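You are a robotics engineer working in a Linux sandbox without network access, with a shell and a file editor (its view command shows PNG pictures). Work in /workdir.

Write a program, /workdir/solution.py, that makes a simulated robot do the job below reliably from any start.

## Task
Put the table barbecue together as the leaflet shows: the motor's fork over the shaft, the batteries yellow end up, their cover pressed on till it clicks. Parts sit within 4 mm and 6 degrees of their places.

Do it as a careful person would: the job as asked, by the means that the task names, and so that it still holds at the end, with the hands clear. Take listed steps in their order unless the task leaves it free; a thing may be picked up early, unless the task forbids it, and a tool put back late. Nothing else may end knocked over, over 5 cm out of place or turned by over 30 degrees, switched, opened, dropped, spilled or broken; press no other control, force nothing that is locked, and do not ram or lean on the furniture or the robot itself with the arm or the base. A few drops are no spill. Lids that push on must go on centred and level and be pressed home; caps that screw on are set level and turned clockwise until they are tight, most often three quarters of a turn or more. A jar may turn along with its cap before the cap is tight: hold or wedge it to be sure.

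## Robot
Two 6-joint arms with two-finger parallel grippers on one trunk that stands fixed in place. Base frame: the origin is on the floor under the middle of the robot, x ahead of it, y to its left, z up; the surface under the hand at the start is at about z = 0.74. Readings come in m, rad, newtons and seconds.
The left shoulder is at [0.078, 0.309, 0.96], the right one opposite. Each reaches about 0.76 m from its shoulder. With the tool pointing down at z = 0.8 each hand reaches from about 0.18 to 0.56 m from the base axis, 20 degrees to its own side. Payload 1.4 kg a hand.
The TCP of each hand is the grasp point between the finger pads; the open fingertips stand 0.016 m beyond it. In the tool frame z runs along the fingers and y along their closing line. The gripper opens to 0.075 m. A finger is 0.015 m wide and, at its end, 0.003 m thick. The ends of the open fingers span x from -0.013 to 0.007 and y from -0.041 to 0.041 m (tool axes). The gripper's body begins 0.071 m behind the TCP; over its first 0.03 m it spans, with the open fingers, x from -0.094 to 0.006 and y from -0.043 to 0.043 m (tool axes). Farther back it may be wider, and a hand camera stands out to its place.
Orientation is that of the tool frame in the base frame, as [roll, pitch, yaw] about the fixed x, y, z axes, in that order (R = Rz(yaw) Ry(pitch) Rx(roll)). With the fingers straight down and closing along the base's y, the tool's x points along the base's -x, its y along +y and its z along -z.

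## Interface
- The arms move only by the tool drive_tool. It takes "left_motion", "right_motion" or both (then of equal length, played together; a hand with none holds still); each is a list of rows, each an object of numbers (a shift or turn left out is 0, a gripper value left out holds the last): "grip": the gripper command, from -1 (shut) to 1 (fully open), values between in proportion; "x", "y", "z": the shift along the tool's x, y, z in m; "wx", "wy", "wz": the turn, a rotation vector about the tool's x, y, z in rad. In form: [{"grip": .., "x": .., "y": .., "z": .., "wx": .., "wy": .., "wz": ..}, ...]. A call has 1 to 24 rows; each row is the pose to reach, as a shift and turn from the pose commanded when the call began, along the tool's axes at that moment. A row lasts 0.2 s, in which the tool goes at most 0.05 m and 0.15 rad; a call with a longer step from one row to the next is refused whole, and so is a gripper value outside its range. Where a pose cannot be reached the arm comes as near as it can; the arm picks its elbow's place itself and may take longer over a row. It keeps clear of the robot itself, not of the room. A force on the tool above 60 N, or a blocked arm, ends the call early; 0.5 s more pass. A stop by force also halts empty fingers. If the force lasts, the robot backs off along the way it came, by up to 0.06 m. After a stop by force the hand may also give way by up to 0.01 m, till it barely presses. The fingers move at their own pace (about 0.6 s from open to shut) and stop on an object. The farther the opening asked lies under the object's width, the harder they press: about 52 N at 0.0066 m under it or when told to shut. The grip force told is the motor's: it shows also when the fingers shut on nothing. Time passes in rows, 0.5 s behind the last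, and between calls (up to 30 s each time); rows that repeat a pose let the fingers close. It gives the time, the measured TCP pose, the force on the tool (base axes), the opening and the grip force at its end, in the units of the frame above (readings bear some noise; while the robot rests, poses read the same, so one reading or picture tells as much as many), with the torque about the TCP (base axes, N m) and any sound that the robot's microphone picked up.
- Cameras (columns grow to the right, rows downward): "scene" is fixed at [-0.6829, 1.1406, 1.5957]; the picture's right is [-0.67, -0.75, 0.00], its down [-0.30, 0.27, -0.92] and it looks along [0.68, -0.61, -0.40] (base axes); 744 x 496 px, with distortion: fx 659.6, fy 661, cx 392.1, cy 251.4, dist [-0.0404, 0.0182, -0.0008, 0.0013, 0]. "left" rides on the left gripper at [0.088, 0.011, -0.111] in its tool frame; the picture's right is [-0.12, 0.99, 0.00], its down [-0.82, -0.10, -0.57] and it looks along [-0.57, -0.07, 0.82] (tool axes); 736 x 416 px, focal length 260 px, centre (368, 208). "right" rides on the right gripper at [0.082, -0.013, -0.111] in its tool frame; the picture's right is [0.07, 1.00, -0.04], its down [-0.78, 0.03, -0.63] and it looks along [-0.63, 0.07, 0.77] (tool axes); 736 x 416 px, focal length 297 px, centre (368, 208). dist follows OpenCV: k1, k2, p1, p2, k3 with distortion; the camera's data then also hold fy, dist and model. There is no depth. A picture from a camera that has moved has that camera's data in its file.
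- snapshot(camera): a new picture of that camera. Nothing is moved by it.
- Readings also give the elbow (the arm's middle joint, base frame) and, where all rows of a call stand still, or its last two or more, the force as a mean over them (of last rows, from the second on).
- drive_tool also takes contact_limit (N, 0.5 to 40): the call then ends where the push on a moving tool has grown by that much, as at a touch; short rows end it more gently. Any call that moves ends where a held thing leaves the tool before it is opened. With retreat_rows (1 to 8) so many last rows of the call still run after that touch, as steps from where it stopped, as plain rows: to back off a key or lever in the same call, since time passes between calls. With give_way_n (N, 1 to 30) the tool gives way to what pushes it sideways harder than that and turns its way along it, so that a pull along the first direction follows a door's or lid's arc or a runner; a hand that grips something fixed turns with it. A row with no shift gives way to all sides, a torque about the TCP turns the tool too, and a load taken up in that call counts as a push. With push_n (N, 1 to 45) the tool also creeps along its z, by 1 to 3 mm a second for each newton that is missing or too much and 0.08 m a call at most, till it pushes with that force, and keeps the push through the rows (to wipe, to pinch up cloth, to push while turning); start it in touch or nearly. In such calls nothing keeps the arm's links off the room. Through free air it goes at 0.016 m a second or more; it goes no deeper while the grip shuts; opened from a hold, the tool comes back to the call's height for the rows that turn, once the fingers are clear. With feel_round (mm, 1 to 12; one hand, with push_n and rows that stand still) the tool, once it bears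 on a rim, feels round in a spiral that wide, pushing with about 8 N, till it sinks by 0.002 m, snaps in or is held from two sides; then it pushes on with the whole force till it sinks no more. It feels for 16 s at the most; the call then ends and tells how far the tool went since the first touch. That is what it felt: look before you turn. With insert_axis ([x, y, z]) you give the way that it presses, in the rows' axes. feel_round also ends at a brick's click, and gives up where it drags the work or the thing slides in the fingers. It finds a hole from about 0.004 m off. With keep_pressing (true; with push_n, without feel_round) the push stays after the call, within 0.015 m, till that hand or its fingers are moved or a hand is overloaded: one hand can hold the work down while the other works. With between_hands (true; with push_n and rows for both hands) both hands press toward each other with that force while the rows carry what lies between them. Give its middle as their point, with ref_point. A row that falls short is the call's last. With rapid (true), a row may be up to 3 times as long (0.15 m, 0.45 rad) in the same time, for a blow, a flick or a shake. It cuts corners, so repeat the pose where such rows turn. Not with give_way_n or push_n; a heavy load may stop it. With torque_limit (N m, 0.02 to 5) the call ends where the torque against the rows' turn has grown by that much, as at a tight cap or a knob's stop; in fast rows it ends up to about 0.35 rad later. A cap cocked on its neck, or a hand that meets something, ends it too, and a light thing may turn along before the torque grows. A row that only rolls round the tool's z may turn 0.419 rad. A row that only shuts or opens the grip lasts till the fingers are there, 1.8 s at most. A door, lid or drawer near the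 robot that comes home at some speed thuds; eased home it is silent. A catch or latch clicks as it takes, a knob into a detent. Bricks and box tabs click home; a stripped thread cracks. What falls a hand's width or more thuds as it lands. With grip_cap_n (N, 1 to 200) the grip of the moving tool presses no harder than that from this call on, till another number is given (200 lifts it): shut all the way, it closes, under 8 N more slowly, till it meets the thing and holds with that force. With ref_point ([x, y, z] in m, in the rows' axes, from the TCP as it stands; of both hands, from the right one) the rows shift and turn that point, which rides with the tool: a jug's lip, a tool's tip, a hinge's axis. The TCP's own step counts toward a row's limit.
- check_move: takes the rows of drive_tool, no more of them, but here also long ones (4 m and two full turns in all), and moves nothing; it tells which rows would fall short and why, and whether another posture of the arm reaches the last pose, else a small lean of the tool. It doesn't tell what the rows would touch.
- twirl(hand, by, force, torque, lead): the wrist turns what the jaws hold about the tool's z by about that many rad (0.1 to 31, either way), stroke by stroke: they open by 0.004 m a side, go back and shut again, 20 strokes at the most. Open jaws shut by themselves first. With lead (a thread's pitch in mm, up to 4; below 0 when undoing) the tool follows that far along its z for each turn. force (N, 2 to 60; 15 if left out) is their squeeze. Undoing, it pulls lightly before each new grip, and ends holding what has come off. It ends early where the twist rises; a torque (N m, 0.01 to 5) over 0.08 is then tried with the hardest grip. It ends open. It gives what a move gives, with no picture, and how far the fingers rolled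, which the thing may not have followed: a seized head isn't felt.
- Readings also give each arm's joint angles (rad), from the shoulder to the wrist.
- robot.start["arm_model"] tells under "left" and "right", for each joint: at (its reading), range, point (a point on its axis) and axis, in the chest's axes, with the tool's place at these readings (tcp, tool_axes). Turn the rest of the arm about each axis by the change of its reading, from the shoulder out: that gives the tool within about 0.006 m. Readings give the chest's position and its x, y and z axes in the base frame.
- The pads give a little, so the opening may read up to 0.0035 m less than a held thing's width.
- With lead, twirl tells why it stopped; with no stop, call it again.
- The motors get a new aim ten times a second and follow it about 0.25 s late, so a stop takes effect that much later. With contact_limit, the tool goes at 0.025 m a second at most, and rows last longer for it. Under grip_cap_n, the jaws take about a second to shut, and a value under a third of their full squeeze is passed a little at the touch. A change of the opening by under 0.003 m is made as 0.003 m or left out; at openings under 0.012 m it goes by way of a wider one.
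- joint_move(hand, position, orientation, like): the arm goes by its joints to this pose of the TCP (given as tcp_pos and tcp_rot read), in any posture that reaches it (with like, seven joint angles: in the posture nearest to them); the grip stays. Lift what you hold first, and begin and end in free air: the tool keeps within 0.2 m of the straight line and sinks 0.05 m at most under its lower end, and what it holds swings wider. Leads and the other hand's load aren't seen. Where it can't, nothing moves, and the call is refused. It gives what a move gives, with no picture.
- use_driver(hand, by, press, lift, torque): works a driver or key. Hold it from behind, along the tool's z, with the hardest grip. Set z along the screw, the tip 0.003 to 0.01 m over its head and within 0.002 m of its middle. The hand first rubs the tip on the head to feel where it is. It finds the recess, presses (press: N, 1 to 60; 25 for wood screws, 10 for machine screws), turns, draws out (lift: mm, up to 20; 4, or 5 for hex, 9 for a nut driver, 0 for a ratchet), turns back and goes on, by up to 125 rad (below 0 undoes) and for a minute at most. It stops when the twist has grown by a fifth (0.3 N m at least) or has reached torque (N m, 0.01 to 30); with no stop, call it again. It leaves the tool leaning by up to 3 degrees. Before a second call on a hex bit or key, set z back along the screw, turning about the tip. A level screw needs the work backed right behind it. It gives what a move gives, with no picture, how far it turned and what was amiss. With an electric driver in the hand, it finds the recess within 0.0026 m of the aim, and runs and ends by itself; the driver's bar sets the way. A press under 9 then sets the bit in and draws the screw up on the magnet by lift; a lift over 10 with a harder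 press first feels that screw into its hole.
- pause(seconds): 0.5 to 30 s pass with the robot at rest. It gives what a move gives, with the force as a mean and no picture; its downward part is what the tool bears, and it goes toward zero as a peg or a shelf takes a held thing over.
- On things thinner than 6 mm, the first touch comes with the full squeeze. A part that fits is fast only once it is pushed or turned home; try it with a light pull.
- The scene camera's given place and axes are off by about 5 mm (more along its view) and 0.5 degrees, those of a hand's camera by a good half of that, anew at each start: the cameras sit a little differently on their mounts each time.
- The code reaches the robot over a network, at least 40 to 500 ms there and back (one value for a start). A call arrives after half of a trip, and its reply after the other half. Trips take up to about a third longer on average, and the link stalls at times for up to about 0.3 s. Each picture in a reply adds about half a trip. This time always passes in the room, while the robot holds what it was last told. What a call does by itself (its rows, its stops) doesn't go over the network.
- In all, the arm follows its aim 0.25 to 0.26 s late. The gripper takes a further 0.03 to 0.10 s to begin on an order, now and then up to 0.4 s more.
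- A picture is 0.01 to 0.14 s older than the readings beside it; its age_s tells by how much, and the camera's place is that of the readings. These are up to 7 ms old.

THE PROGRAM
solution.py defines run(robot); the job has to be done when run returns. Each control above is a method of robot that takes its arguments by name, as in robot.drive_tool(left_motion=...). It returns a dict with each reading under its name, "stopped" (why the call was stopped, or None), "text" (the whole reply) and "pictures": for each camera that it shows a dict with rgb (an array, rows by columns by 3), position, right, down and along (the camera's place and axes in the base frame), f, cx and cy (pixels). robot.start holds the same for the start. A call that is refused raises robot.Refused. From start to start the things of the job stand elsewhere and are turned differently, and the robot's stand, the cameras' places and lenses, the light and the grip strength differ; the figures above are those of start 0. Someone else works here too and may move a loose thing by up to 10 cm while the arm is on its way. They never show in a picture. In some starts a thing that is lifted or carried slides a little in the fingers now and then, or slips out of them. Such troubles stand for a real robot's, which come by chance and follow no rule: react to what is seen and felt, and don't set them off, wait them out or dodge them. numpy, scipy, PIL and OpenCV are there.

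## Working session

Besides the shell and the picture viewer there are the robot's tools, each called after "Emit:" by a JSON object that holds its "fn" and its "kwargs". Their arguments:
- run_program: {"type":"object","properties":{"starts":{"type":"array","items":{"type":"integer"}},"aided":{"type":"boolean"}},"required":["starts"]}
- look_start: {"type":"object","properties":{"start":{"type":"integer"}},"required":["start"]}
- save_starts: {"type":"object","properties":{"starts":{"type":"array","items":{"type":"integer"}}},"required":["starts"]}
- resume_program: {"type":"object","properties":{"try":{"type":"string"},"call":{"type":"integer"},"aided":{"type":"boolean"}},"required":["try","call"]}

Start 0 reads:
clock: 0.0
left_tcp_pos: [0.2816, 0.4331, 1.0116]
left_tcp_rot: [3.133, 0.004, -3.138]
left_contact_force: [0.2, -0.3, 0.6]
left_moment: [0.01, 0.0, 0.01]
left_gripper_width: 0.075
left_grip_force: 0.1
left_joint angles: [-0.463, 0.094, 0.0, 1.599, 1.442, 1.578, -0.457]
left_elbow: [0.0999, 0.32, 1.2229]
right_tcp_pos: [0.2889, -0.1674, 1.013]
right_tcp_rot: [3.138, 0.0, -3.138]
right_contact_force: [-0.8, -0.6, -0.4]
right_moment: [0.0, -0.04, 0.01]
right_gripper_width: 0.075
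right_grip_force: 0.0
right_joint angles: [0.452, 0.124, 0.0, 1.562, 1.454, 1.567, 0.449]
right_elbow: [0.107, -0.2769, 1.2219]
chest position: [-0.0, -0.0001, 0.9599]
chest axes: [[1.0, -0.0003, 0.0], [0.0003, 1.0, 0.0], [0.0, 0.0, 1.0]]
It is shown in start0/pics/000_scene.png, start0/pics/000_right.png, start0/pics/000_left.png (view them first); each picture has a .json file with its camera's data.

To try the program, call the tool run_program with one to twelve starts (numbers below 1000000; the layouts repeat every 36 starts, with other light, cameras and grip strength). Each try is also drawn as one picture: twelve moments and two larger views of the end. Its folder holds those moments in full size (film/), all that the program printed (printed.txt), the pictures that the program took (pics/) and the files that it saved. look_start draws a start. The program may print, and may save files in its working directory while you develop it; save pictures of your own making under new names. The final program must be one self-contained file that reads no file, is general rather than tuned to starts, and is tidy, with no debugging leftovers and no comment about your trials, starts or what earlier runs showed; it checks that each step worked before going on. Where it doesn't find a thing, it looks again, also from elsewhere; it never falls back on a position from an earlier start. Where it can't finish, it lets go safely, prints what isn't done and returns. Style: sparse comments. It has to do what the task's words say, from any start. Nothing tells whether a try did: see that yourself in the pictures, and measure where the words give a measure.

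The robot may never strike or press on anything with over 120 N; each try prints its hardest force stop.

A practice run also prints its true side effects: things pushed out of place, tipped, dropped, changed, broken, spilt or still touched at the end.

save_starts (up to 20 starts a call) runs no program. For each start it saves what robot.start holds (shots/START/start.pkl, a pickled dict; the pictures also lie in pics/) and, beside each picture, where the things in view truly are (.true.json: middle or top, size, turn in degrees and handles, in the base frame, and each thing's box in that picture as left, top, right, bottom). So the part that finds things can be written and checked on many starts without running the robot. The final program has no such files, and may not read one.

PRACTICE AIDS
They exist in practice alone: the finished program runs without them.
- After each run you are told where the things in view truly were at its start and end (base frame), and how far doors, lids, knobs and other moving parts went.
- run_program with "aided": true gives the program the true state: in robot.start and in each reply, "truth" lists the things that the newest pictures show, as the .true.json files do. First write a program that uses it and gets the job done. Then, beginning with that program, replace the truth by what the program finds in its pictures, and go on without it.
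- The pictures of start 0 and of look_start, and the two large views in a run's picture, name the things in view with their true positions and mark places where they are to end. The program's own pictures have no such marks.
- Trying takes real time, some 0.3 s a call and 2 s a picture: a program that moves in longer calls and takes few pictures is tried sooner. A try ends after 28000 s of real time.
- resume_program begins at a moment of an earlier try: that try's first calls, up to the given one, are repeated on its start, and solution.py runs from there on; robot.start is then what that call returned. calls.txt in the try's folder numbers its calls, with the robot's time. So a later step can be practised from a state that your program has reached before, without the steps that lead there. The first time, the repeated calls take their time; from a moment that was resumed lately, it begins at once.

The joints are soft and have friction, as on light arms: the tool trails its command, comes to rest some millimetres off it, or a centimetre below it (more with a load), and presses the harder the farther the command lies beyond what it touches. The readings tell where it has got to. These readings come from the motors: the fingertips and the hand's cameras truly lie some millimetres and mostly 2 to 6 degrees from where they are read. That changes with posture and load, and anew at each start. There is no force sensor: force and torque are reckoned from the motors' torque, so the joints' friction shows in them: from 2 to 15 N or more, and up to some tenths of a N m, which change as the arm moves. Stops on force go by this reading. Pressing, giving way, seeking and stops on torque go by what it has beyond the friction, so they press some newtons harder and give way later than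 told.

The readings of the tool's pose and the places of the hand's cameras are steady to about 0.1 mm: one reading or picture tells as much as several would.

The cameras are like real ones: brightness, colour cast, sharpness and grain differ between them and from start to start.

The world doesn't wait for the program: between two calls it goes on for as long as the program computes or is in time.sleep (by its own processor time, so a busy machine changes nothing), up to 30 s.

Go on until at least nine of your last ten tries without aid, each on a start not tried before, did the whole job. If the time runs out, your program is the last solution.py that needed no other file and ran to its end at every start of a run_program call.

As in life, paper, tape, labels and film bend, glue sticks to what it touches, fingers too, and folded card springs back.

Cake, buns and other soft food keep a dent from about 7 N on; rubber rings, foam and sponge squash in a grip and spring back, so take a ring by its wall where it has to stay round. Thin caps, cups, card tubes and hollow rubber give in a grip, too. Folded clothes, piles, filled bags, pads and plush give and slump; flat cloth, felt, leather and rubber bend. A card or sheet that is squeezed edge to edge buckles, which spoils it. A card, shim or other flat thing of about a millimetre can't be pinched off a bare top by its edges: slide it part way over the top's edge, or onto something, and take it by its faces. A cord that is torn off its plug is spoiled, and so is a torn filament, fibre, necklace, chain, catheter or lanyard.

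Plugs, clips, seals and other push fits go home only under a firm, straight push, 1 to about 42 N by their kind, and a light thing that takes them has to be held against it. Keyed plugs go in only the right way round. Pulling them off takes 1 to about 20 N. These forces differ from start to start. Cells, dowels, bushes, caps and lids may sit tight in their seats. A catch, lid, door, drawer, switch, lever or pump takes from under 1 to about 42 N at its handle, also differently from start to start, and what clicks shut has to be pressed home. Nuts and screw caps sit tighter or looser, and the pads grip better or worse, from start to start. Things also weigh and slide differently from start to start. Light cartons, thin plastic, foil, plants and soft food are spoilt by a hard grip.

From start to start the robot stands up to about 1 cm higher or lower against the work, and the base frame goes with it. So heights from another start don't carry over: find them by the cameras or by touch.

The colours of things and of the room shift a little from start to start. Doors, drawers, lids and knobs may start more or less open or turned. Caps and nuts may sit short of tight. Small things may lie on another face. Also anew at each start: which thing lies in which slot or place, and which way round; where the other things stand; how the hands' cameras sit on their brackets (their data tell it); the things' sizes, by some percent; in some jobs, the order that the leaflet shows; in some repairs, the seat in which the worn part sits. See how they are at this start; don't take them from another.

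```bash
cd /workdir; ls -laR . | head -50; cat start0/pics/*.json; nproc; free -g; python3 -c "import cv2, numpy, scipy; print(cv2.__version__, numpy.__version__, scipy.__version__)"
```

```text
.:
total 16
drwxr-xr-x  4 agent agent 4096 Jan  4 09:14 .
drwxr-xr-x 22 root  root  4096 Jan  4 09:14 ..
drwxr-xr-x  2 agent agent 4096 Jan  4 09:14 pics
drwxr-xr-x  3 agent agent 4096 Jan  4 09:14 start0

./pics:
total 8
drwxr-xr-x 2 agent agent 4096 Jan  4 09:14 .
drwxr-xr-x 4 agent agent 4096 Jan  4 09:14 ..

./start0:
total 12
drwxr-xr-x 3 agent agent 4096 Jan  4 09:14 .
drwxr-xr-x 4 agent agent 4096 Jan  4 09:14 ..
drwxr-xr-x 2 agent agent 4096 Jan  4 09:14 pics

./start0/pics:
total 1408
drwxr-xr-x 2 agent agent   4096 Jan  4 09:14 .
drwxr-xr-x 3 agent agent   4096 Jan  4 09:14 ..
-rw-r--r-- 1 agent agent    198 Jan  1  1970 000_left.json
-rw-r--r-- 1 agent agent 415718 Jan  1  1970 000_left.png
-rw-r--r-- 1 agent agent    199 Jan  1  1970 000_right.json
-rw-r--r-- 1 agent agent 496147 Jan  1  1970 000_right.png
-rw-r--r-- 1 agent agent    277 Jan  1  1970 000_scene.json
-rw-r--r-- 1 agent agent 499766 Jan  1  1970 000_scene.png
{"position": [0.1923, 0.4421, 1.1229], "right": [0.1168, 0.9932, 0.0059], "down": [0.814, -0.0991, 0.5724], "along": [0.5691, -0.0621, -0.8199], "f": 260.4, "cx": 368.0, "cy": 208.0, "age_s": 0.039}{"position": [0.2067, -0.1815, 1.1244], "right": [-0.0746, 0.9965, 0.0401], "down": [0.7746, 0.0326, 0.6316], "along": [0.6281, 0.0781, -0.7743], "f": 296.6, "cx": 368.0, "cy": 208.0, "age_s": 0.022}{"position": [-0.6829, 1.1406, 1.5957], "right": [-0.6656, -0.7463, 0.0], "down": [-0.2987, 0.2664, -0.9164], "along": [0.6839, -0.61, -0.4002], "f": 659.6, "cx": 392.1, "cy": 251.4, "fy": 661.0, "dist": [-0.0404, 0.0182, -0.0008, 0.0013, 0], "model": "radial",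 "age_s": 0.029}2
               total        used        free      shared  buff/cache   available
Mem:               3           0           3           0           0           3
Swap:              0           0           0
4.12.0 2.3.5 1.16.1
```

View /workdir/start0/pics/000_scene.png

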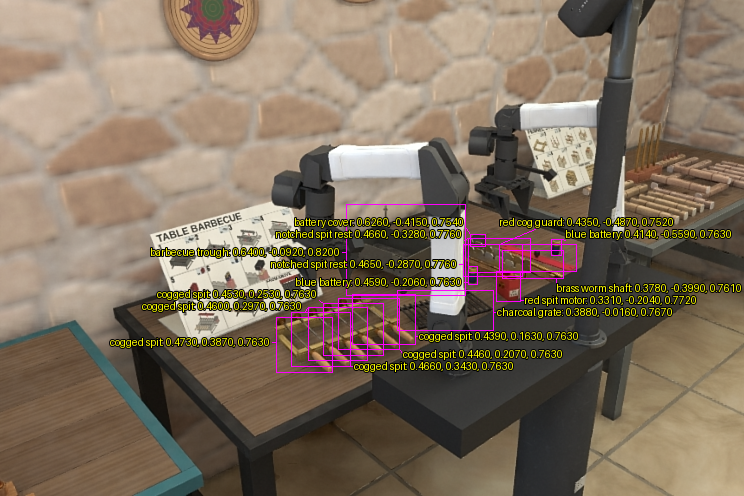

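View /workdir/start0/pics/000_right.png

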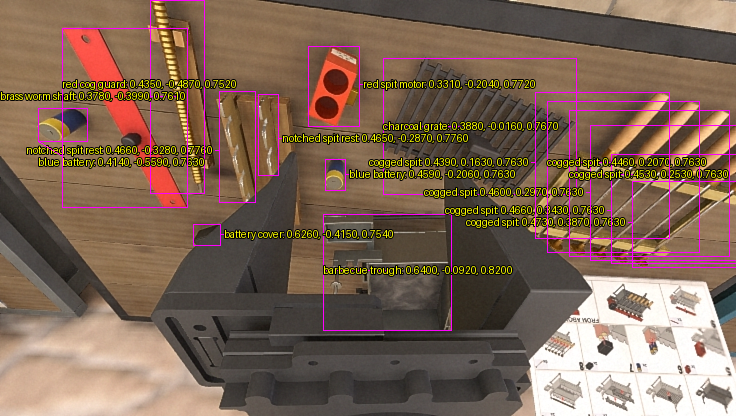

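View /workdir/start0/pics/000_left.png

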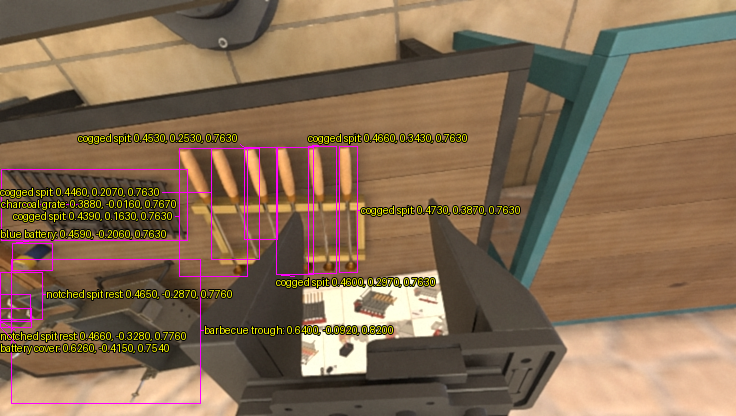

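Emit:
{"fn": "save_starts", "kwargs": {"starts": [0,1,2,3,4,5,6,7,8,9,10,11,12,13,14,15,16,17]}}

```text
shots/0: start.pkl, pics/000_scene.true.json, pics/000_right.true.json, pics/000_left.true.json
shots/1: start.pkl, pics/000_scene.true.json, pics/000_right.true.json, pics/000_left.true.json
shots/2: start.pkl, pics/000_scene.true.json, pics/000_right.true.json, pics/000_left.true.json
shots/3: start.pkl, pics/000_scene.true.json, pics/000_right.true.json, pics/000_left.true.json
shots/4: start.pkl, pics/000_scene.true.json, pics/000_right.true.json, pics/000_left.true.json
shots/5: start.pkl, pics/000_scene.true.json, pics/000_right.true.json, pics/000_left.true.json
shots/6: start.pkl, pics/000_scene.true.json, pics/000_right.true.json, pics/000_left.true.json
shots/7: start.pkl, pics/000_scene.true.json, pics/000_right.true.json, pics/000_left.true.json
shots/8: start.pkl, pics/000_scene.true.json, pics/000_right.true.json, pics/000_left.true.json
shots/9: start.pkl, pics/000_scene.true.json, pics/000_right.true.json, pics/000_left.true.json
shots/10: start.pkl, pics/000_scene.true.json, pics/000_right.true.json, pics/000_left.true.json
shots/11: start.pkl, pics/000_scene.true.json, pics/000_right.true.json, pics/000_left.true.json
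shots/12: start.pkl, pics/000_scene.true.json, pics/000_right.true.json, pics/000_left.true.json
shots/13: start.pkl, pics/000_scene.true.json, pics/000_right.true.json, pics/000_left.true.json
shots/14: start.pkl, pics/000_scene.true.json, pics/000_right.true.json, pics/000_left.true.json
shots/15: start.pkl, pics/000_scene.true.json, pics/000_right.true.json, pics/000_left.true.json
shots/16: start.pkl, pics/000_scene.true.json, pics/000_right.true.json, pics/000_left.true.json
shots/17: start.pkl, pics/000_scene.true.json, pics/000_right.true.json, pics/000_left.true.json
```

Emit:
{"fn": "look_start", "kwargs": {"start": 1}}

```text
clock: 0.0
left_tcp_pos: [0.2673, 0.0544, 1.0204]
left_tcp_rot: [-3.138, 0.0, 3.14]
left_contact_force: [-0.3, 0.5, -0.4]
left_moment: [0.01, 0.0, -0.01]
left_gripper_width: 0.0749
left_grip_force: 0.1
left_joint angles: [0.771, 0.323, 0.0, 1.286, 1.529, 1.567, 0.771]
left_elbow: [0.134, 0.2281, 1.2101]
right_tcp_pos: [0.2824, -0.1784, 1.0202]
right_tcp_rot: [3.136, 0.003, -3.138]
right_contact_force: [-0.3, 0.2, 0.4]
right_moment: [0.02, -0.05, 0.01]
right_gripper_width: 0.0749
right_grip_force: 0.0
right_joint angles: [0.426, 0.086, 0.0, 1.578, 1.473, 1.567, 0.422]
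right_elbow: [0.0991, -0.282, 1.223]
chest position: [-0.0, 0.0001, 0.96]
chest axes: [[1.0, -0.0001, 0.0], [0.0001, 1.0, 0.0], [0.0, 0.0, 1.0]]
pictures: runs/002_start1/pics/000_scene.png, runs/002_start1/pics/000_right.png, runs/002_start1/pics/000_left.png
```

```bash
cd /workdir; ls shots/0/pics; python3 -c "
import json
for c in ['scene','right']:
    d=json.load(open(f'shots/0/pics/000_{c}.true.json'))
    print(c, type(d))
    for t in (d if isinstance(d,list) else d.items()): print(t)
import pickle
s=pickle.load(open('shots/0/start.pkl','rb'))
for k,v in s.items():
    if k=='pictures':
        for c,p in v.items(): print(c,{a:(b if a!='rgb' else b.shape) for a,b in p.items()})
    else: print(k,v)
"
```

```text
000_left.json
000_left.png
000_left.true.json
000_right.json
000_right.png
000_right.true.json
000_scene.json
000_scene.png
000_scene.true.json
scene <class 'dict'>
('time_s', 0.0)
('things', [{'name': 'barbecue trough', 'centre': [0.64, -0.092, 0.82], 'size': [0.307, 0.215, 0.165], 'yaw': -173.0, 'tilt': 0, 'foot_top_z': [0.738, 0.902], 'box': [346, 204, 465, 295]}, {'name': 'charcoal grate', 'centre': [0.388, -0.016, 0.767], 'size': [0.223, 0.129, 0.055], 'yaw': -106.0, 'tilt': 0, 'foot_top_z': [0.74, 0.795], 'box': [397, 290, 493, 330]}, {'name': 'notched spit rest', 'centre': [0.466, -0.328, 0.776], 'size': [0.237, 0.003, 0.062], 'yaw': 1.0, 'tilt': 3, 'foot_top_z': [0.744, 0.807], 'box': [468, 238, 530, 272]}, {'name': 'notched spit rest', 'centre': [0.465, -0.287, 0.776], 'size': [0.237, 0.003, 0.062], 'yaw': 1.0, 'tilt': 3, 'foot_top_z': [0.744, 0.807], 'box': [463, 244, 522, 276]}, {'name': 'brass worm shaft', 'centre': [0.378, -0.399, 0.761], 'size': [0.271, 0.013, 0.013], 'yaw': -6.0, 'tilt': 10, 'foot_top_z': [0.754, 0.769], 'box': [502, 250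, 563, 278]}, {'name': 'red spit motor', 'centre': [0.331, -0.204, 0.772], 'size': [0.044, 0.062, 0.064], 'yaw': -109.0, 'tilt': 0, 'foot_top_z': [0.74, 0.804], 'box': [496, 271, 520, 301]}, {'name': 'blue battery', 'centre': [0.459, -0.206, 0.763], 'size': [0.025, 0.025, 0.047], 'yaw': -28.0, 'tilt': 0, 'foot_top_z': [0.74, 0.787], 'box': [468, 266, 477, 284]}, {'name': 'blue battery', 'centre': [0.414, -0.559, 0.763], 'size': [0.025, 0.025, 0.047], 'yaw': 86.0, 'tilt': 0, 'foot_top_z': [0.74, 0.787], 'box': [551, 239, 561, 255]}, {'name': 'cogged spit', 'centre': [0.473, 0.387, 0.763], 'size': [0.026, 0.267, 0.026], 'yaw': -99.0, 'tilt': 9, 'foot_top_z': [0.748, 0.778], 'box': [276, 317, 332, 372]}, {'name': 'cogged spit', 'centre': [0.466, 0.343, 0.763], 'size': [0.026, 0.267, 0.026], 'yaw': -99.0, 'tilt': 9, 'foot_top_z': [0.748, 0.778], 'box': [291, 312, 350, 366]}, {'name': 'cogged spit', 'centre': [0.46, 0.297, 0.763], 'size': [0.026, 0.267, 0.026], 'yaw': -99.0, 'tilt': 9, 'foot_top_z': [0.748, 0.778], 'box': [308, 307, 367, 360]}, {'name': 'cogged spit', 'centre': [0.453, 0.253, 0.763], 'size': [0.026, 0.267, 0.026], 'yaw': -99.0, 'tilt': 9, 'foot_top_z': [0.748, 0.778], 'box': [323, 303, 383, 355]}, {'name': 'cogged spit', 'centre': [0.446, 0.207, 0.763], 'size': [0.026, 0.267, 0.026], 'yaw': -99.0, 'tilt': 9, 'foot_top_z': [0.748, 0.778], 'box': [338, 298, 399, 349]}, {'name': 'cogged spit', 'centre': [0.439, 0.163, 0.763], 'size': [0.026, 0.267, 0.026], 'yaw': -99.0, 'tilt': 9, 'foot_top_z': [0.748, 0.778], 'box': [352, 294, 415, 344]}, {'name': 'red cog guard', 'centre': [0.435, -0.487, 0.752], 'size': [0.263, 0.04, 0.025], 'yaw': 4.0, 'tilt': 0, 'foot_top_z': [0.74, 0.764], 'box': [499, 244, 576, 271]}, {'name': 'battery cover', 'centre': [0.626, -0.415, 0.754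], 'size': [0.041, 0.069, 0.028], 'yaw': 26.0, 'tilt': 0, 'foot_top_z': [0.74, 0.768], 'box': [470, 234, 485, 246]}])
right <class 'dict'>
('time_s', 0.0)
('things', [{'name': 'barbecue trough', 'centre': [0.64, -0.092, 0.82], 'size': [0.307, 0.215, 0.165], 'yaw': -173.0, 'tilt': 0, 'foot_top_z': [0.738, 0.902], 'box': [323, 214, 451, 330]}, {'name': 'charcoal grate', 'centre': [0.388, -0.016, 0.767], 'size': [0.223, 0.129, 0.055], 'yaw': -106.0, 'tilt': 0, 'foot_top_z': [0.74, 0.795], 'box': [383, 58, 576, 194]}, {'name': 'notched spit rest', 'centre': [0.466, -0.328, 0.776], 'size': [0.237, 0.003, 0.062], 'yaw': 1.0, 'tilt': 3, 'foot_top_z': [0.744, 0.807], 'box': [219, 91, 255, 202]}, {'name': 'notched spit rest', 'centre': [0.465, -0.287, 0.776], 'size': [0.237, 0.003, 0.062], 'yaw': 1.0, 'tilt': 3, 'foot_top_z': [0.744, 0.807], 'box': [258, 94, 278, 175]}, {'name': 'brass worm shaft', 'centre': [0.378, -0.399, 0.761], 'size': [0.271, 0.013, 0.013], 'yaw': -6.0, 'tilt': 10, 'foot_top_z': [0.754, 0.769], 'box': [150, 0, 204, 193]}, {'name': 'red spit motor', 'centre': [0.331, -0.204, 0.772], 'size': [0.044, 0.062, 0.064], 'yaw': -109.0, 'tilt': 0, 'foot_top_z': [0.74, 0.804], 'box': [308, 46, 359, 126]}, {'name': 'blue battery', 'centre': [0.459, -0.206, 0.763], 'size': [0.025, 0.025, 0.047], 'yaw': -28.0, 'tilt': 0, 'foot_top_z': [0.74, 0.787], 'box': [325, 159, 345, 190]}, {'name': 'blue battery', 'centre': [0.414, -0.559, 0.763], 'size': [0.025, 0.025, 0.047], 'yaw': 86.0, 'tilt': 0, 'foot_top_z': [0.74, 0.787], 'box': [38, 108, 87, 141]}, {'name': 'cogged spit', 'centre': [0.473, 0.387, 0.763], 'size': [0.026, 0.267, 0.026], 'yaw': -99.0, 'tilt': 9, 'foot_top_z': [0.748, 0.778], 'box': [632, 181, 736, 267]}, {'name': 'cogged spit', 'centre': [0.466, 0.343, 0.763],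 'size': [0.026, 0.267, 0.026], 'yaw': -99.0, 'tilt': 9, 'foot_top_z': [0.748, 0.778], 'box': [611, 154, 736, 263]}, {'name': 'cogged spit', 'centre': [0.46, 0.297, 0.763], 'size': [0.026, 0.267, 0.026], 'yaw': -99.0, 'tilt': 9, 'foot_top_z': [0.748, 0.778], 'box': [590, 125, 736, 260]}, {'name': 'cogged spit', 'centre': [0.453, 0.253, 0.763], 'size': [0.026, 0.267, 0.026], 'yaw': -99.0, 'tilt': 9, 'foot_top_z': [0.748, 0.778], 'box': [569, 110, 729, 256]}, {'name': 'cogged spit', 'centre': [0.446, 0.207, 0.763], 'size': [0.026, 0.267, 0.026], 'yaw': -99.0, 'tilt': 9, 'foot_top_z': [0.748, 0.778], 'box': [547, 101, 699, 252]}, {'name': 'cogged spit', 'centre': [0.439, 0.163, 0.763], 'size': [0.026, 0.267, 0.026], 'yaw': -99.0, 'tilt': 9, 'foot_top_z': [0.748, 0.778], 'box': [535, 92, 669, 238]}, {'name': 'red cog guard', 'centre': [0.435, -0.487, 0.752], 'size': [0.263, 0.04, 0.025], 'yaw': 4.0, 'tilt': 0, 'foot_top_z': [0.74, 0.764], 'box': [62, 28, 187, 207]}, {'name': 'battery cover', 'centre': [0.626, -0.415, 0.754], 'size': [0.041, 0.069, 0.028], 'yaw': 26.0, 'tilt': 0, 'foot_top_z': [0.74, 0.768], 'box': [193, 224, 220, 245]}])
stopped None
text clock: 0.0
left_tcp_pos: [0.2816, 0.4331, 1.0116]
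left_tcp_rot: [3.133, 0.004, -3.138]
left_contact_force: [0.2, -0.3, 0.6]
left_moment: [0.01, 0.0, 0.01]
left_gripper_width: 0.075
left_grip_force: 0.1
left_joint angles: [-0.463, 0.094, 0.0, 1.599, 1.442, 1.578, -0.457]
left_elbow: [0.0999, 0.32, 1.2229]
right_tcp_pos: [0.2889, -0.1674, 1.013]
right_tcp_rot: [3.138, 0.0, -3.138]
right_contact_force: [-0.8, -0.6, -0.4]
right_moment: [0.0, -0.04, 0.01]
right_gripper_width: 0.075
right_grip_force: 0.0
right_joint angles: [0.452, 0.124, 0.0, 1.562, 1.454, 1.567, 0.449]
right_elbow: [0.107, -0.2769, 1.2219]
chest position: [-0.0, -0.0001, 0.9599]
chest axes: [[1.0, -0.0003, 0.0], [0.0003, 1.0, 0.0], [0.0, 0.0, 1.0]]
clock 0.0
left_tcp_pos [0.2816, 0.4331, 1.0116]
left_tcp_rot [3.133, 0.004, -3.138]
left_contact_force [0.2, -0.3, 0.6]
left_moment [0.01, 0.0, 0.01]
left_gripper_width 0.075
left_grip_force 0.1
left_joint angles [-0.463, 0.094, 0.0, 1.599, 1.442, 1.578, -0.457]
left_elbow [0.0999, 0.32, 1.2229]
right_tcp_pos [0.2889, -0.1674, 1.013]
right_tcp_rot [3.138, 0.0, -3.138]
right_contact_force [-0.8, -0.6, -0.4]
right_moment [0.0, -0.04, 0.01]
right_gripper_width 0.075
right_grip_force 0.0
right_joint angles [0.452, 0.124, 0.0, 1.562, 1.454, 1.567, 0.449]
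right_elbow [0.107, -0.2769, 1.2219]
chest position [-0.0, -0.0001, 0.9599]
chest axes [[1.0, -0.0003, 0.0], [0.0003, 1.0, 0.0], [0.0, 0.0, 1.0]]
scene {'position': array([-0.6829,  1.1406,  1.5957]), 'right': array([-0.6656, -0.7463,  0.    ]), 'down': array([-0.2987,  0.2664, -0.9164]), 'along': array([ 0.6839, -0.61  , -0.4002]), 'f': 659.6, 'cx': 392.1, 'cy': 251.4, 'fy': 661.0, 'dist': array([-0.0404,  0.0182, -0.0008,  0.0013,  0.    ]), 'model': 'radial', 'age_s': 0.029, 'rgb': (496, 744, 3)}
right {'position': array([ 0.2067, -0.1815,  1.1244]), 'right': array([-0.0746,  0.9965,  0.0401]), 'down': array([0.7746, 0.0326, 0.6316]), 'along': array([ 0.6281,  0.0781, -0.7743]), 'f': 296.6, 'cx': 368.0, 'cy': 208.0, 'age_s': 0.022, 'rgb': (416, 736, 3)}
left {'position': array([0.1923, 0.4421, 1.1229]), 'right': array([0.1168, 0.9932, 0.0059]), 'down': array([ 0.814 , -0.0991,  0.5724]), 'along': array([ 0.5691, -0.0621, -0.8199]), 'f': 260.4, 'cx': 368.0, 'cy': 208.0, 'age_s': 0.039, 'rgb': (416, 736, 3)}
arm_model {'left': {'at': [-0.46199, 0.09512, 0.0, 1.5989, 1.44112, 1.57725, -0.45763], 'range': [[-2.58309, 3.01942], [-1.53589, 2.05949], [0.0, 0.0], [0.03491, 3.05433], [-1.53589, 1.53589], [0.03491, 3.10669], [-2.05949, 2.05949]], 'point': [[0.06, 0.3, -0.0409], [0.0779, 0.3089, 0.0], [0.0779, 0.3089, 0.0], [0.1003, 0.3201, 0.2628], [0.3246, 0.4317, 0.2922], [0.3604, 0.4496, 0.2185], [0.3251, 0.4323, 0.1829]], 'axis': [[0.0, 0.0, -1.0], [-0.4457, 0.8952, 0.0], [0.0, 0.0, 0.0], [-0.4457, 0.8952, 0.0], [-0.4457, 0.8952, 0.0], [0.8952, 0.4457, 0.0065], [-0.003, -0.0086, 1.0]], 'slides': [False, False, False, False, False, False, False], 'tcp': [0.2815, 0.4332, 0.0518], 'tool_axes': [[-1.0, -0.0044, -0.003], [-0.0044, 1.0, 0.0086], [0.003, 0.0086, -1.0]]}, 'right':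 {'at': [0.45152, 0.12427, 0.0, 1.56259, 1.45334, 1.56731, 0.44855], 'range': [[-2.58309, 3.01942], [-1.53589, 2.05949], [0.0, 0.0], [0.03491, 3.05433], [-1.53589, 1.53589], [0.03491, 3.10669], [-2.05949, 2.05949]], 'point': [[0.06, -0.3, -0.0409], [0.078, -0.2913, 0.0], [0.078, -0.2913, 0.0], [0.1074, -0.277, 0.262], [0.3326, -0.1677, 0.2932], [0.3683, -0.1505, 0.2192], [0.3327, -0.1676, 0.1839]], 'axis': [[0.0, 0.0, 1.0], [-0.4364, 0.8998, 0.0], [0.0, 0.0, 0.0], [-0.4364, 0.8998, 0.0], [-0.4364, 0.8998, 0.0], [-0.8998, -0.4364, -0.0015], [-0.0002, 0.0037, -1.0]], 'slides': [False, False, False, False, False, False, False], 'tcp': [0.2887, -0.1672, 0.0529], 'tool_axes': [[-1.0, -0.003, 0.0002], [-0.003, 1.0, 0.0037], [-0.0002, 0.0037, -1.0]]}}
```

View /workdir/runs/002_start1/pics/000_scene.png

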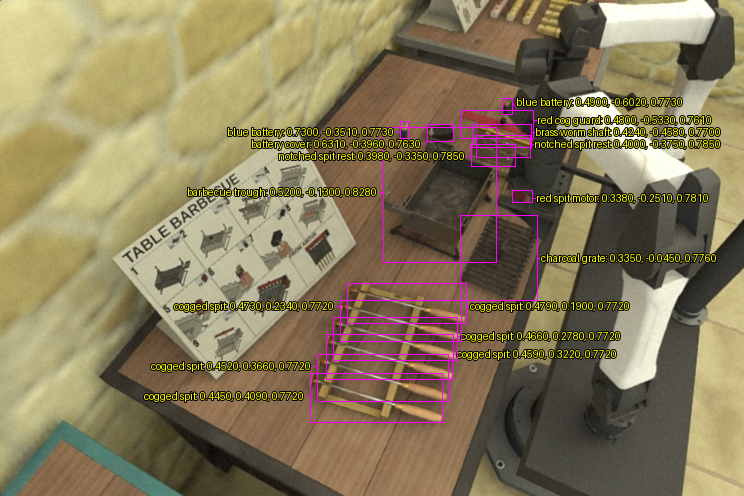

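Emit:
{"fn": "save_starts", "kwargs": {"starts": [18,19,20,21,22,23,24,25,26,27,28,29,30,31,32,33,34,35]}}

```text
shots/18: start.pkl, pics/000_scene.true.json, pics/000_right.true.json, pics/000_left.true.json
shots/19: start.pkl, pics/000_scene.true.json, pics/000_right.true.json, pics/000_left.true.json
shots/20: start.pkl, pics/000_scene.true.json, pics/000_right.true.json, pics/000_left.true.json
shots/21: start.pkl, pics/000_scene.true.json, pics/000_right.true.json, pics/000_left.true.json
shots/22: start.pkl, pics/000_scene.true.json, pics/000_right.true.json, pics/000_left.true.json
shots/23: start.pkl, pics/000_scene.true.json, pics/000_right.true.json, pics/000_left.true.json
shots/24: start.pkl, pics/000_scene.true.json, pics/000_right.true.json, pics/000_left.true.json
shots/25: start.pkl, pics/000_scene.true.json, pics/000_right.true.json, pics/000_left.true.json
shots/26: start.pkl, pics/000_scene.true.json, pics/000_right.true.json, pics/000_left.true.json
shots/27: start.pkl, pics/000_scene.true.json, pics/000_right.true.json, pics/000_left.true.json
shots/28: start.pkl, pics/000_scene.true.json, pics/000_right.true.json, pics/000_left.true.json
shots/29: start.pkl, pics/000_scene.true.json, pics/000_right.true.json, pics/000_left.true.json
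shots/30: start.pkl, pics/000_scene.true.json, pics/000_right.true.json, pics/000_left.true.json
shots/31: start.pkl, pics/000_scene.true.json, pics/000_right.true.json, pics/000_left.true.json
shots/32: start.pkl, pics/000_scene.true.json, pics/000_right.true.json, pics/000_left.true.json
shots/33: start.pkl, pics/000_scene.true.json, pics/000_right.true.json, pics/000_left.true.json
shots/34: start.pkl, pics/000_scene.true.json, pics/000_right.true.json, pics/000_left.true.json
shots/35: start.pkl, pics/000_scene.true.json, pics/000_right.true.json, pics/000_left.true.json
```

```bash
cd /workdir; mkdir -p dev view; cat > dev/mont.py <<'E'
import sys, cv2, numpy as np
def mont(files, out, cols=3, scale=1.0):
    ims=[cv2.imread(f) if isinstance(f,str) else f for f in files]
    h=max(i.shape[0] for i in ims); w=max(i.shape[1] for i in ims)
    rows=(len(ims)+cols-1)//cols
    M=np.zeros((rows*h,cols*w,3),np.uint8)
    for k,i in enumerate(ims):
        M[(k//cols)*h:(k//cols)*h+i.shape[0],(k%cols)*w:(k%cols)*w+i.shape[1]]=i
    if scale!=1: M=cv2.resize(M,None,fx=scale,fy=scale,interpolation=cv2.INTER_AREA if scale<1 else cv2.INTER_CUBIC)
    cv2.imwrite(out,M)
if __name__=='__main__':
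    mont(sys.argv[4:],sys.argv[1],int(sys.argv[2]),float(sys.argv[3]))
E
python3 dev/mont.py view/a.png 3 0.85 shots/{0,1,2,3,4,5,6,7,8}/pics/000_scene.png
python3 - <<'E'
import json,pickle
for s in range(36):
    T={}
    for c in ['scene','right','left']:
        for t in json.load(open(f'/workdir/shots/{s}/pics/000_{c}.true.json'))['things']:
            T[(t['name'],tuple(t['centre']))]=t
    st=pickle.load(open(f'/workdir/shots/{s}/start.pkl','rb'))
    out=[]
    sp=[t for t in T.values() if t['name']=='cogged spit']
    for t in T.values():
        if t['name']!='cogged spit': out.append(f"{t['name'].split()[-1][:4]}({t['centre'][0]:.2f},{t['centre'][1]:.2f},{t['yaw']:.0f})")
    print(s,len(T),' '.join(out),'spits',len(sp),sp[0]['centre'][:2],sp[-1]['centre'][:2],sp[0]['yaw'])
E
```

```text
0 16 trou(0.64,-0.09,-173) grat(0.39,-0.02,-106) rest(0.47,-0.33,1) rest(0.47,-0.29,1) shaf(0.38,-0.40,-6) moto(0.33,-0.20,-109) batt(0.46,-0.21,-28) batt(0.41,-0.56,86) guar(0.43,-0.49,4) cove(0.63,-0.41,26) spits 6 [0.473, 0.387] [0.439, 0.163] -99.0
1 16 trou(0.52,-0.13,-92) grat(0.34,-0.04,-91) rest(0.40,-0.38,3) rest(0.40,-0.34,3) shaf(0.42,-0.46,177) moto(0.34,-0.25,-10) batt(0.49,-0.60,59) batt(0.73,-0.35,-60) guar(0.48,-0.53,0) cove(0.63,-0.40,-53) spits 6 [0.445, 0.409] [0.479, 0.19] -81.0
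2 16 trou(0.54,0.03,-117) grat(0.27,0.08,-95) rest(0.35,-0.25,2) rest(0.35,-0.20,2) shaf(0.34,-0.32,170) moto(0.26,-0.10,-81) batt(0.53,-0.18,171) batt(0.36,-0.10,161) guar(0.38,-0.46,-158) cove(0.65,-0.22,90) spits 6 [0.378, 0.496] [0.346, 0.266] -98.0
3 16 trou(0.63,-0.03,-179) grat(0.37,0.05,-91) rest(0.42,-0.30,5) rest(0.42,-0.26,5) shaf(0.49,-0.38,-8) moto(0.38,-0.12,-82) batt(0.51,-0.50,148) batt(0.73,-0.40,175) guar(0.42,-0.44,-2) cove(0.60,-0.27,99) spits 6 [0.482, 0.448] [0.45, 0.218] -98.0
4 16 trou(0.69,-0.10,-9) grat(0.32,-0.03,-86) rest(0.35,-0.31,7) rest(0.34,-0.27,7) shaf(0.40,-0.39,-177) moto(0.46,-0.12,100) batt(0.26,-0.21,23) batt(0.64,-0.52,-168) guar(0.39,-0.51,-12) cove(0.80,-0.27,-141) spits 6 [0.445, 0.458] [0.495, 0.234] -77.0
5 16 trou(0.56,-0.02,-105) grat(0.37,0.06,-93) rest(0.35,-0.29,16) rest(0.34,-0.24,16) shaf(0.45,-0.38,-5) moto(0.34,-0.11,172) batt(0.40,-0.53,79) batt(0.70,-0.19,85) guar(0.34,-0.42,-5) cove(0.59,-0.50,-97) spits 6 [0.555, 0.433] [0.474, 0.222] -111.0
6 16 trou(0.61,0.02,-94) grat(0.38,0.02,-78) rest(0.44,-0.27,-12) rest(0.45,-0.23,-12) shaf(0.47,-0.36,-177) moto(0.65,-0.27,51) batt(0.50,-0.52,80) batt(0.61,-0.51,69) guar(0.49,-0.46,11) cove(0.75,-0.30,-140) spits 6 [0.511, 0.504] [0.486, 0.269] -96.0
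7 16 trou(0.55,-0.15,-102) grat(0.36,-0.07,-94) rest(0.39,-0.42,7) rest(0.38,-0.38,7) shaf(0.38,-0.48,-176) moto(0.31,-0.28,116) batt(0.73,-0.47,-57) batt(0.75,-0.42,53) guar(0.42,-0.64,-158) cove(0.59,-0.39,-73) spits 6 [0.458, 0.345] [0.468, 0.108] -88.0
8 16 trou(0.56,-0.01,-87) grat(0.37,-0.01,-85) rest(0.38,-0.31,-3) rest(0.39,-0.27,-3) shaf(0.45,-0.37,177) moto(0.38,-0.20,92) batt(0.71,-0.27,-58) batt(0.69,-0.22,-79) guar(0.50,-0.55,-7) cove(0.54,-0.46,-111) spits 6 [0.363, 0.407] [0.376, 0.181] -87.0
9 16 trou(0.51,-0.06,-77) grat(0.30,-0.06,-81) rest(0.36,-0.34,5) rest(0.36,-0.29,5) shaf(0.40,-0.41,7) moto(0.27,-0.22,-77) batt(0.37,-0.57,54) batt(0.44,-0.53,-61) guar(0.41,-0.48,-1) cove(0.63,-0.38,-100) spits 6 [0.329, 0.354] [0.444, 0.162] -59.0
10 16 trou(0.50,0.00,-104) grat(0.29,0.08,-91) rest(0.41,-0.25,-5) rest(0.41,-0.21,-5) shaf(0.36,-0.32,171) moto(0.26,-0.11,-111) batt(0.51,-0.46,3) batt(0.20,-0.25,-164) guar(0.41,-0.39,-3) cove(0.59,-0.29,-43) spits 6 [0.369, 0.543] [0.388, 0.308] -85.0
11 16 trou(0.56,-0.12,-92) grat(0.36,-0.06,-100) rest(0.42,-0.34,15) rest(0.41,-0.30,15) shaf(0.38,-0.43,178) moto(0.37,-0.23,-113) batt(0.57,-0.56,-9) batt(0.70,-0.23,79) guar(0.38,-0.57,-5) cove(0.61,-0.38,-99) spits 6 [0.493, 0.359] [0.46, 0.129] -98.0
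12 16 trou(0.62,-0.12,19) grat(0.34,-0.00,-115) rest(0.33,-0.32,-3) rest(0.33,-0.28,-3) shaf(0.33,-0.40,-174) moto(0.35,-0.22,91) batt(0.50,-0.31,-84) batt(0.58,-0.49,108) guar(0.34,-0.47,8) cove(0.36,-0.58,51) spits 6 [0.441, 0.394] [0.418, 0.171] -96.0
13 16 trou(0.73,-0.02,-3) grat(0.35,-0.02,-89) rest(0.41,-0.31,6) rest(0.40,-0.27,6) shaf(0.39,-0.41,-167) moto(0.38,-0.19,-89) batt(0.60,-0.28,46) batt(0.51,-0.15,-12) guar(0.49,-0.55,-8) cove(0.76,-0.29,20) spits 6 [0.356, 0.42] [0.39, 0.187] -82.0
14 16 trou(0.50,-0.10,-94) grat(0.31,-0.06,-93) rest(0.33,-0.38,6) rest(0.33,-0.34,6) shaf(0.42,-0.44,-169) moto(0.32,-0.26,47) batt(0.59,-0.38,69) batt(0.62,-0.33,22) guar(0.37,-0.55,173) cove(0.62,-0.54,142) spits 6 [0.372, 0.361] [0.377, 0.125] -89.0
15 16 trou(0.53,-0.11,-94) grat(0.32,-0.07,-95) rest(0.33,-0.38,-9) rest(0.34,-0.33,-9) shaf(0.37,-0.45,179) moto(0.31,-0.25,40) batt(0.66,-0.52,-150) batt(0.53,-0.39,14) guar(0.35,-0.57,-154) cove(0.72,-0.33,-15) spits 6 [0.479, 0.346] [0.475, 0.108] -91.0
16 16 trou(0.62,-0.04,0) grat(0.34,0.01,-92) rest(0.40,-0.30,-16) rest(0.41,-0.26,-16) shaf(0.38,-0.38,171) moto(0.26,-0.17,-34) batt(0.66,-0.43,10) batt(0.56,-0.25,2) guar(0.32,-0.49,166) cove(0.58,-0.52,98) spits 6 [0.468, 0.387] [0.458, 0.158] -92.0
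17 16 trou(0.45,-0.09,-99) grat(0.23,-0.03,87) rest(0.30,-0.33,-2) rest(0.30,-0.28,-2) shaf(0.31,-0.41,5) moto(0.23,-0.20,28) batt(0.46,-0.35,-156) batt(0.68,-0.28,-67) guar(0.43,-0.50,-179) cove(0.71,-0.35,-173) spits 6 [0.369, 0.419] [0.337, 0.194] -98.0
18 16 trou(0.64,0.15,2) grat(0.41,0.19,-86) rest(0.46,-0.15,21) rest(0.45,-0.11,21) shaf(0.47,-0.22,-163) moto(0.41,-0.00,42) batt(0.61,-0.05,-34) batt(0.57,-0.03,-94) guar(0.57,-0.34,153) cove(0.73,-0.04,-111) spits 6 [0.377, 0.581] [0.427, 0.36] -77.0
19 16 trou(0.52,-0.06,-102) grat(0.31,0.05,-93) rest(0.39,-0.31,-9) rest(0.40,-0.26,-9) shaf(0.36,-0.38,-180) moto(0.24,-0.14,59) batt(0.55,-0.28,-146) batt(0.33,-0.15,-97) guar(0.34,-0.50,3) cove(0.70,-0.37,-108) spits 6 [0.487, 0.441] [0.485, 0.216] -91.0
20 16 trou(0.43,-0.28,-104) grat(0.22,-0.22,-90) rest(0.26,-0.54,-4) rest(0.27,-0.50,-4) shaf(0.31,-0.63,-19) moto(0.26,-0.40,-103) batt(0.75,-0.48,55) batt(0.68,-0.33,-90) guar(0.44,-0.76,-5) cove(0.59,-0.47,103) spits 6 [0.321, 0.236] [0.331, 0.013] -87.0
21 16 trou(0.49,-0.01,-92) grat(0.28,0.03,-91) rest(0.41,-0.29,7) rest(0.40,-0.24,7) shaf(0.40,-0.37,176) moto(0.30,-0.13,-124) batt(0.65,-0.32,-173) batt(0.57,-0.27,-172) guar(0.77,-0.24,84) cove(0.65,-0.17,90) spits 6 [0.418, 0.474] [0.391, 0.248] -97.0
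22 16 trou(0.44,-0.08,-84) grat(0.24,-0.06,-86) rest(0.35,-0.38,-5) rest(0.35,-0.34,-5) shaf(0.39,-0.46,-9) moto(0.20,-0.24,-16) batt(0.58,-0.57,-71) batt(0.59,-0.05,5) guar(0.35,-0.60,30) cove(0.72,-0.42,-114) spits 6 [0.376, 0.356] [0.352, 0.131] -96.0
23 16 trou(0.52,0.02,-92) grat(0.31,0.07,-84) rest(0.38,-0.25,7) rest(0.38,-0.21,7) shaf(0.37,-0.33,-164) moto(0.34,-0.13,18) batt(0.73,-0.19,145) batt(0.60,-0.39,88) guar(0.39,-0.40,13) cove(0.41,-0.47,-94) spits 6 [0.281, 0.487] [0.457, 0.336] -41.0
24 16 trou(0.44,0.10,-83) grat(0.23,0.13,-82) rest(0.33,-0.17,7) rest(0.32,-0.12,7) shaf(0.37,-0.24,-173) moto(0.29,-0.05,140) batt(0.51,-0.30,-8) batt(0.67,0.04,133) guar(0.38,-0.42,-89) cove(0.68,-0.08,-49) spits 6 [0.226, 0.55] [0.273, 0.316] -78.0
25 16 trou(0.47,-0.01,-101) grat(0.27,0.08,-96) rest(0.31,-0.24,6) rest(0.30,-0.20,6) shaf(0.29,-0.35,167) moto(0.25,-0.10,-10) batt(0.68,-0.18,62) batt(0.63,-0.10,-147) guar(0.63,-0.48,11) cove(0.61,-0.23,-104) spits 6 [0.385, 0.517] [0.403, 0.279] -86.0
26 16 trou(0.46,-0.14,-69) grat(0.22,-0.01,-92) rest(0.35,-0.38,-5) rest(0.36,-0.34,-5) shaf(0.40,-0.48,-164) moto(0.23,-0.21,-139) batt(0.55,-0.32,-130) batt(0.64,-0.35,180) guar(0.32,-0.57,-20) cove(0.72,-0.41,108) spits 6 [0.329, 0.381] [0.383, 0.163] -76.0
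27 16 trou(0.47,0.14,-88) grat(0.28,0.16,-88) rest(0.42,-0.16,-2) rest(0.42,-0.12,-2) shaf(0.35,-0.23,-177) moto(0.34,-0.01,-20) batt(0.47,-0.35,179) batt(0.62,0.22,-142) guar(0.79,-0.22,11) cove(0.75,0.09,-23) spits 6 [0.333, 0.587] [0.353, 0.36] -85.0
28 16 trou(0.57,-0.11,-94) grat(0.37,-0.05,-96) rest(0.39,-0.35,-4) rest(0.40,-0.31,-4) shaf(0.50,-0.42,-174) moto(0.31,-0.22,-98) batt(0.35,-0.65,-64) batt(0.39,-0.24,-18) guar(0.37,-0.50,6) cove(0.61,-0.34,47) spits 6 [0.492, 0.408] [0.451, 0.171] -100.0
29 16 trou(0.59,-0.01,-88) grat(0.38,0.05,-93) rest(0.43,-0.27,7) rest(0.43,-0.23,7) shaf(0.45,-0.35,-179) moto(0.37,-0.12,112) batt(0.61,-0.55,-33) batt(0.80,-0.33,-58) guar(0.55,-0.47,-174) cove(0.59,-0.24,-178) spits 6 [0.42, 0.468] [0.535, 0.275] -58.0
30 16 trou(0.51,0.02,9) grat(0.23,0.00,-100) rest(0.38,-0.34,3) rest(0.38,-0.30,3) shaf(0.32,-0.41,175) moto(0.27,-0.18,162) batt(0.29,-0.57,-147) batt(0.45,-0.48,-67) guar(0.70,-0.48,63) cove(0.65,-0.22,-28) spits 6 [0.286, 0.426] [0.324, 0.202] -80.0
31 16 trou(0.61,-0.16,11) grat(0.35,-0.11,-95) rest(0.36,-0.40,-4) rest(0.36,-0.36,-4) shaf(0.38,-0.47,178) moto(0.33,-0.28,-67) batt(0.72,-0.52,-86) batt(0.39,-0.66,37) guar(0.38,-0.54,6) cove(0.63,-0.44,136) spits 6 [0.433, 0.337] [0.434, 0.115] -90.0
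32 16 trou(0.67,0.02,-9) grat(0.36,0.11,161) rest(0.33,-0.24,-10) rest(0.34,-0.20,-10) shaf(0.30,-0.31,178) moto(0.37,-0.12,70) batt(0.54,-0.15,28) batt(0.28,-0.46,-1) guar(0.39,-0.38,4) cove(0.62,-0.23,15) spits 6 [0.514, 0.524] [0.495, 0.294] -95.0
33 16 trou(0.52,-0.14,-94) grat(0.32,-0.05,-102) rest(0.34,-0.39,-4) rest(0.34,-0.35,-4) shaf(0.33,-0.47,-13) moto(0.30,-0.23,-147) batt(0.55,-0.42,-12) batt(0.66,-0.10,-85) guar(0.66,-0.54,9) cove(0.70,-0.30,76) spits 6 [0.391, 0.347] [0.441, 0.128] -77.0
34 16 trou(0.59,-0.08,3) grat(0.29,-0.06,-94) rest(0.47,-0.32,4) rest(0.47,-0.28,4) shaf(0.38,-0.45,1) moto(0.30,-0.23,25) batt(0.67,-0.37,-156) batt(0.62,-0.22,-139) guar(0.35,-0.57,1) cove(0.54,-0.53,155) spits 6 [0.421, 0.355] [0.461, 0.127] -80.0
35 16 trou(0.69,-0.09,-21) grat(0.32,-0.04,-99) rest(0.34,-0.33,-12) rest(0.35,-0.29,-12) shaf(0.36,-0.40,166) moto(0.46,-0.10,-120) batt(0.46,0.07,92) batt(0.39,-0.23,152) guar(0.34,-0.55,160) cove(0.67,-0.29,-78) spits 6 [0.455, 0.436] [0.458, 0.209] -89.0
```

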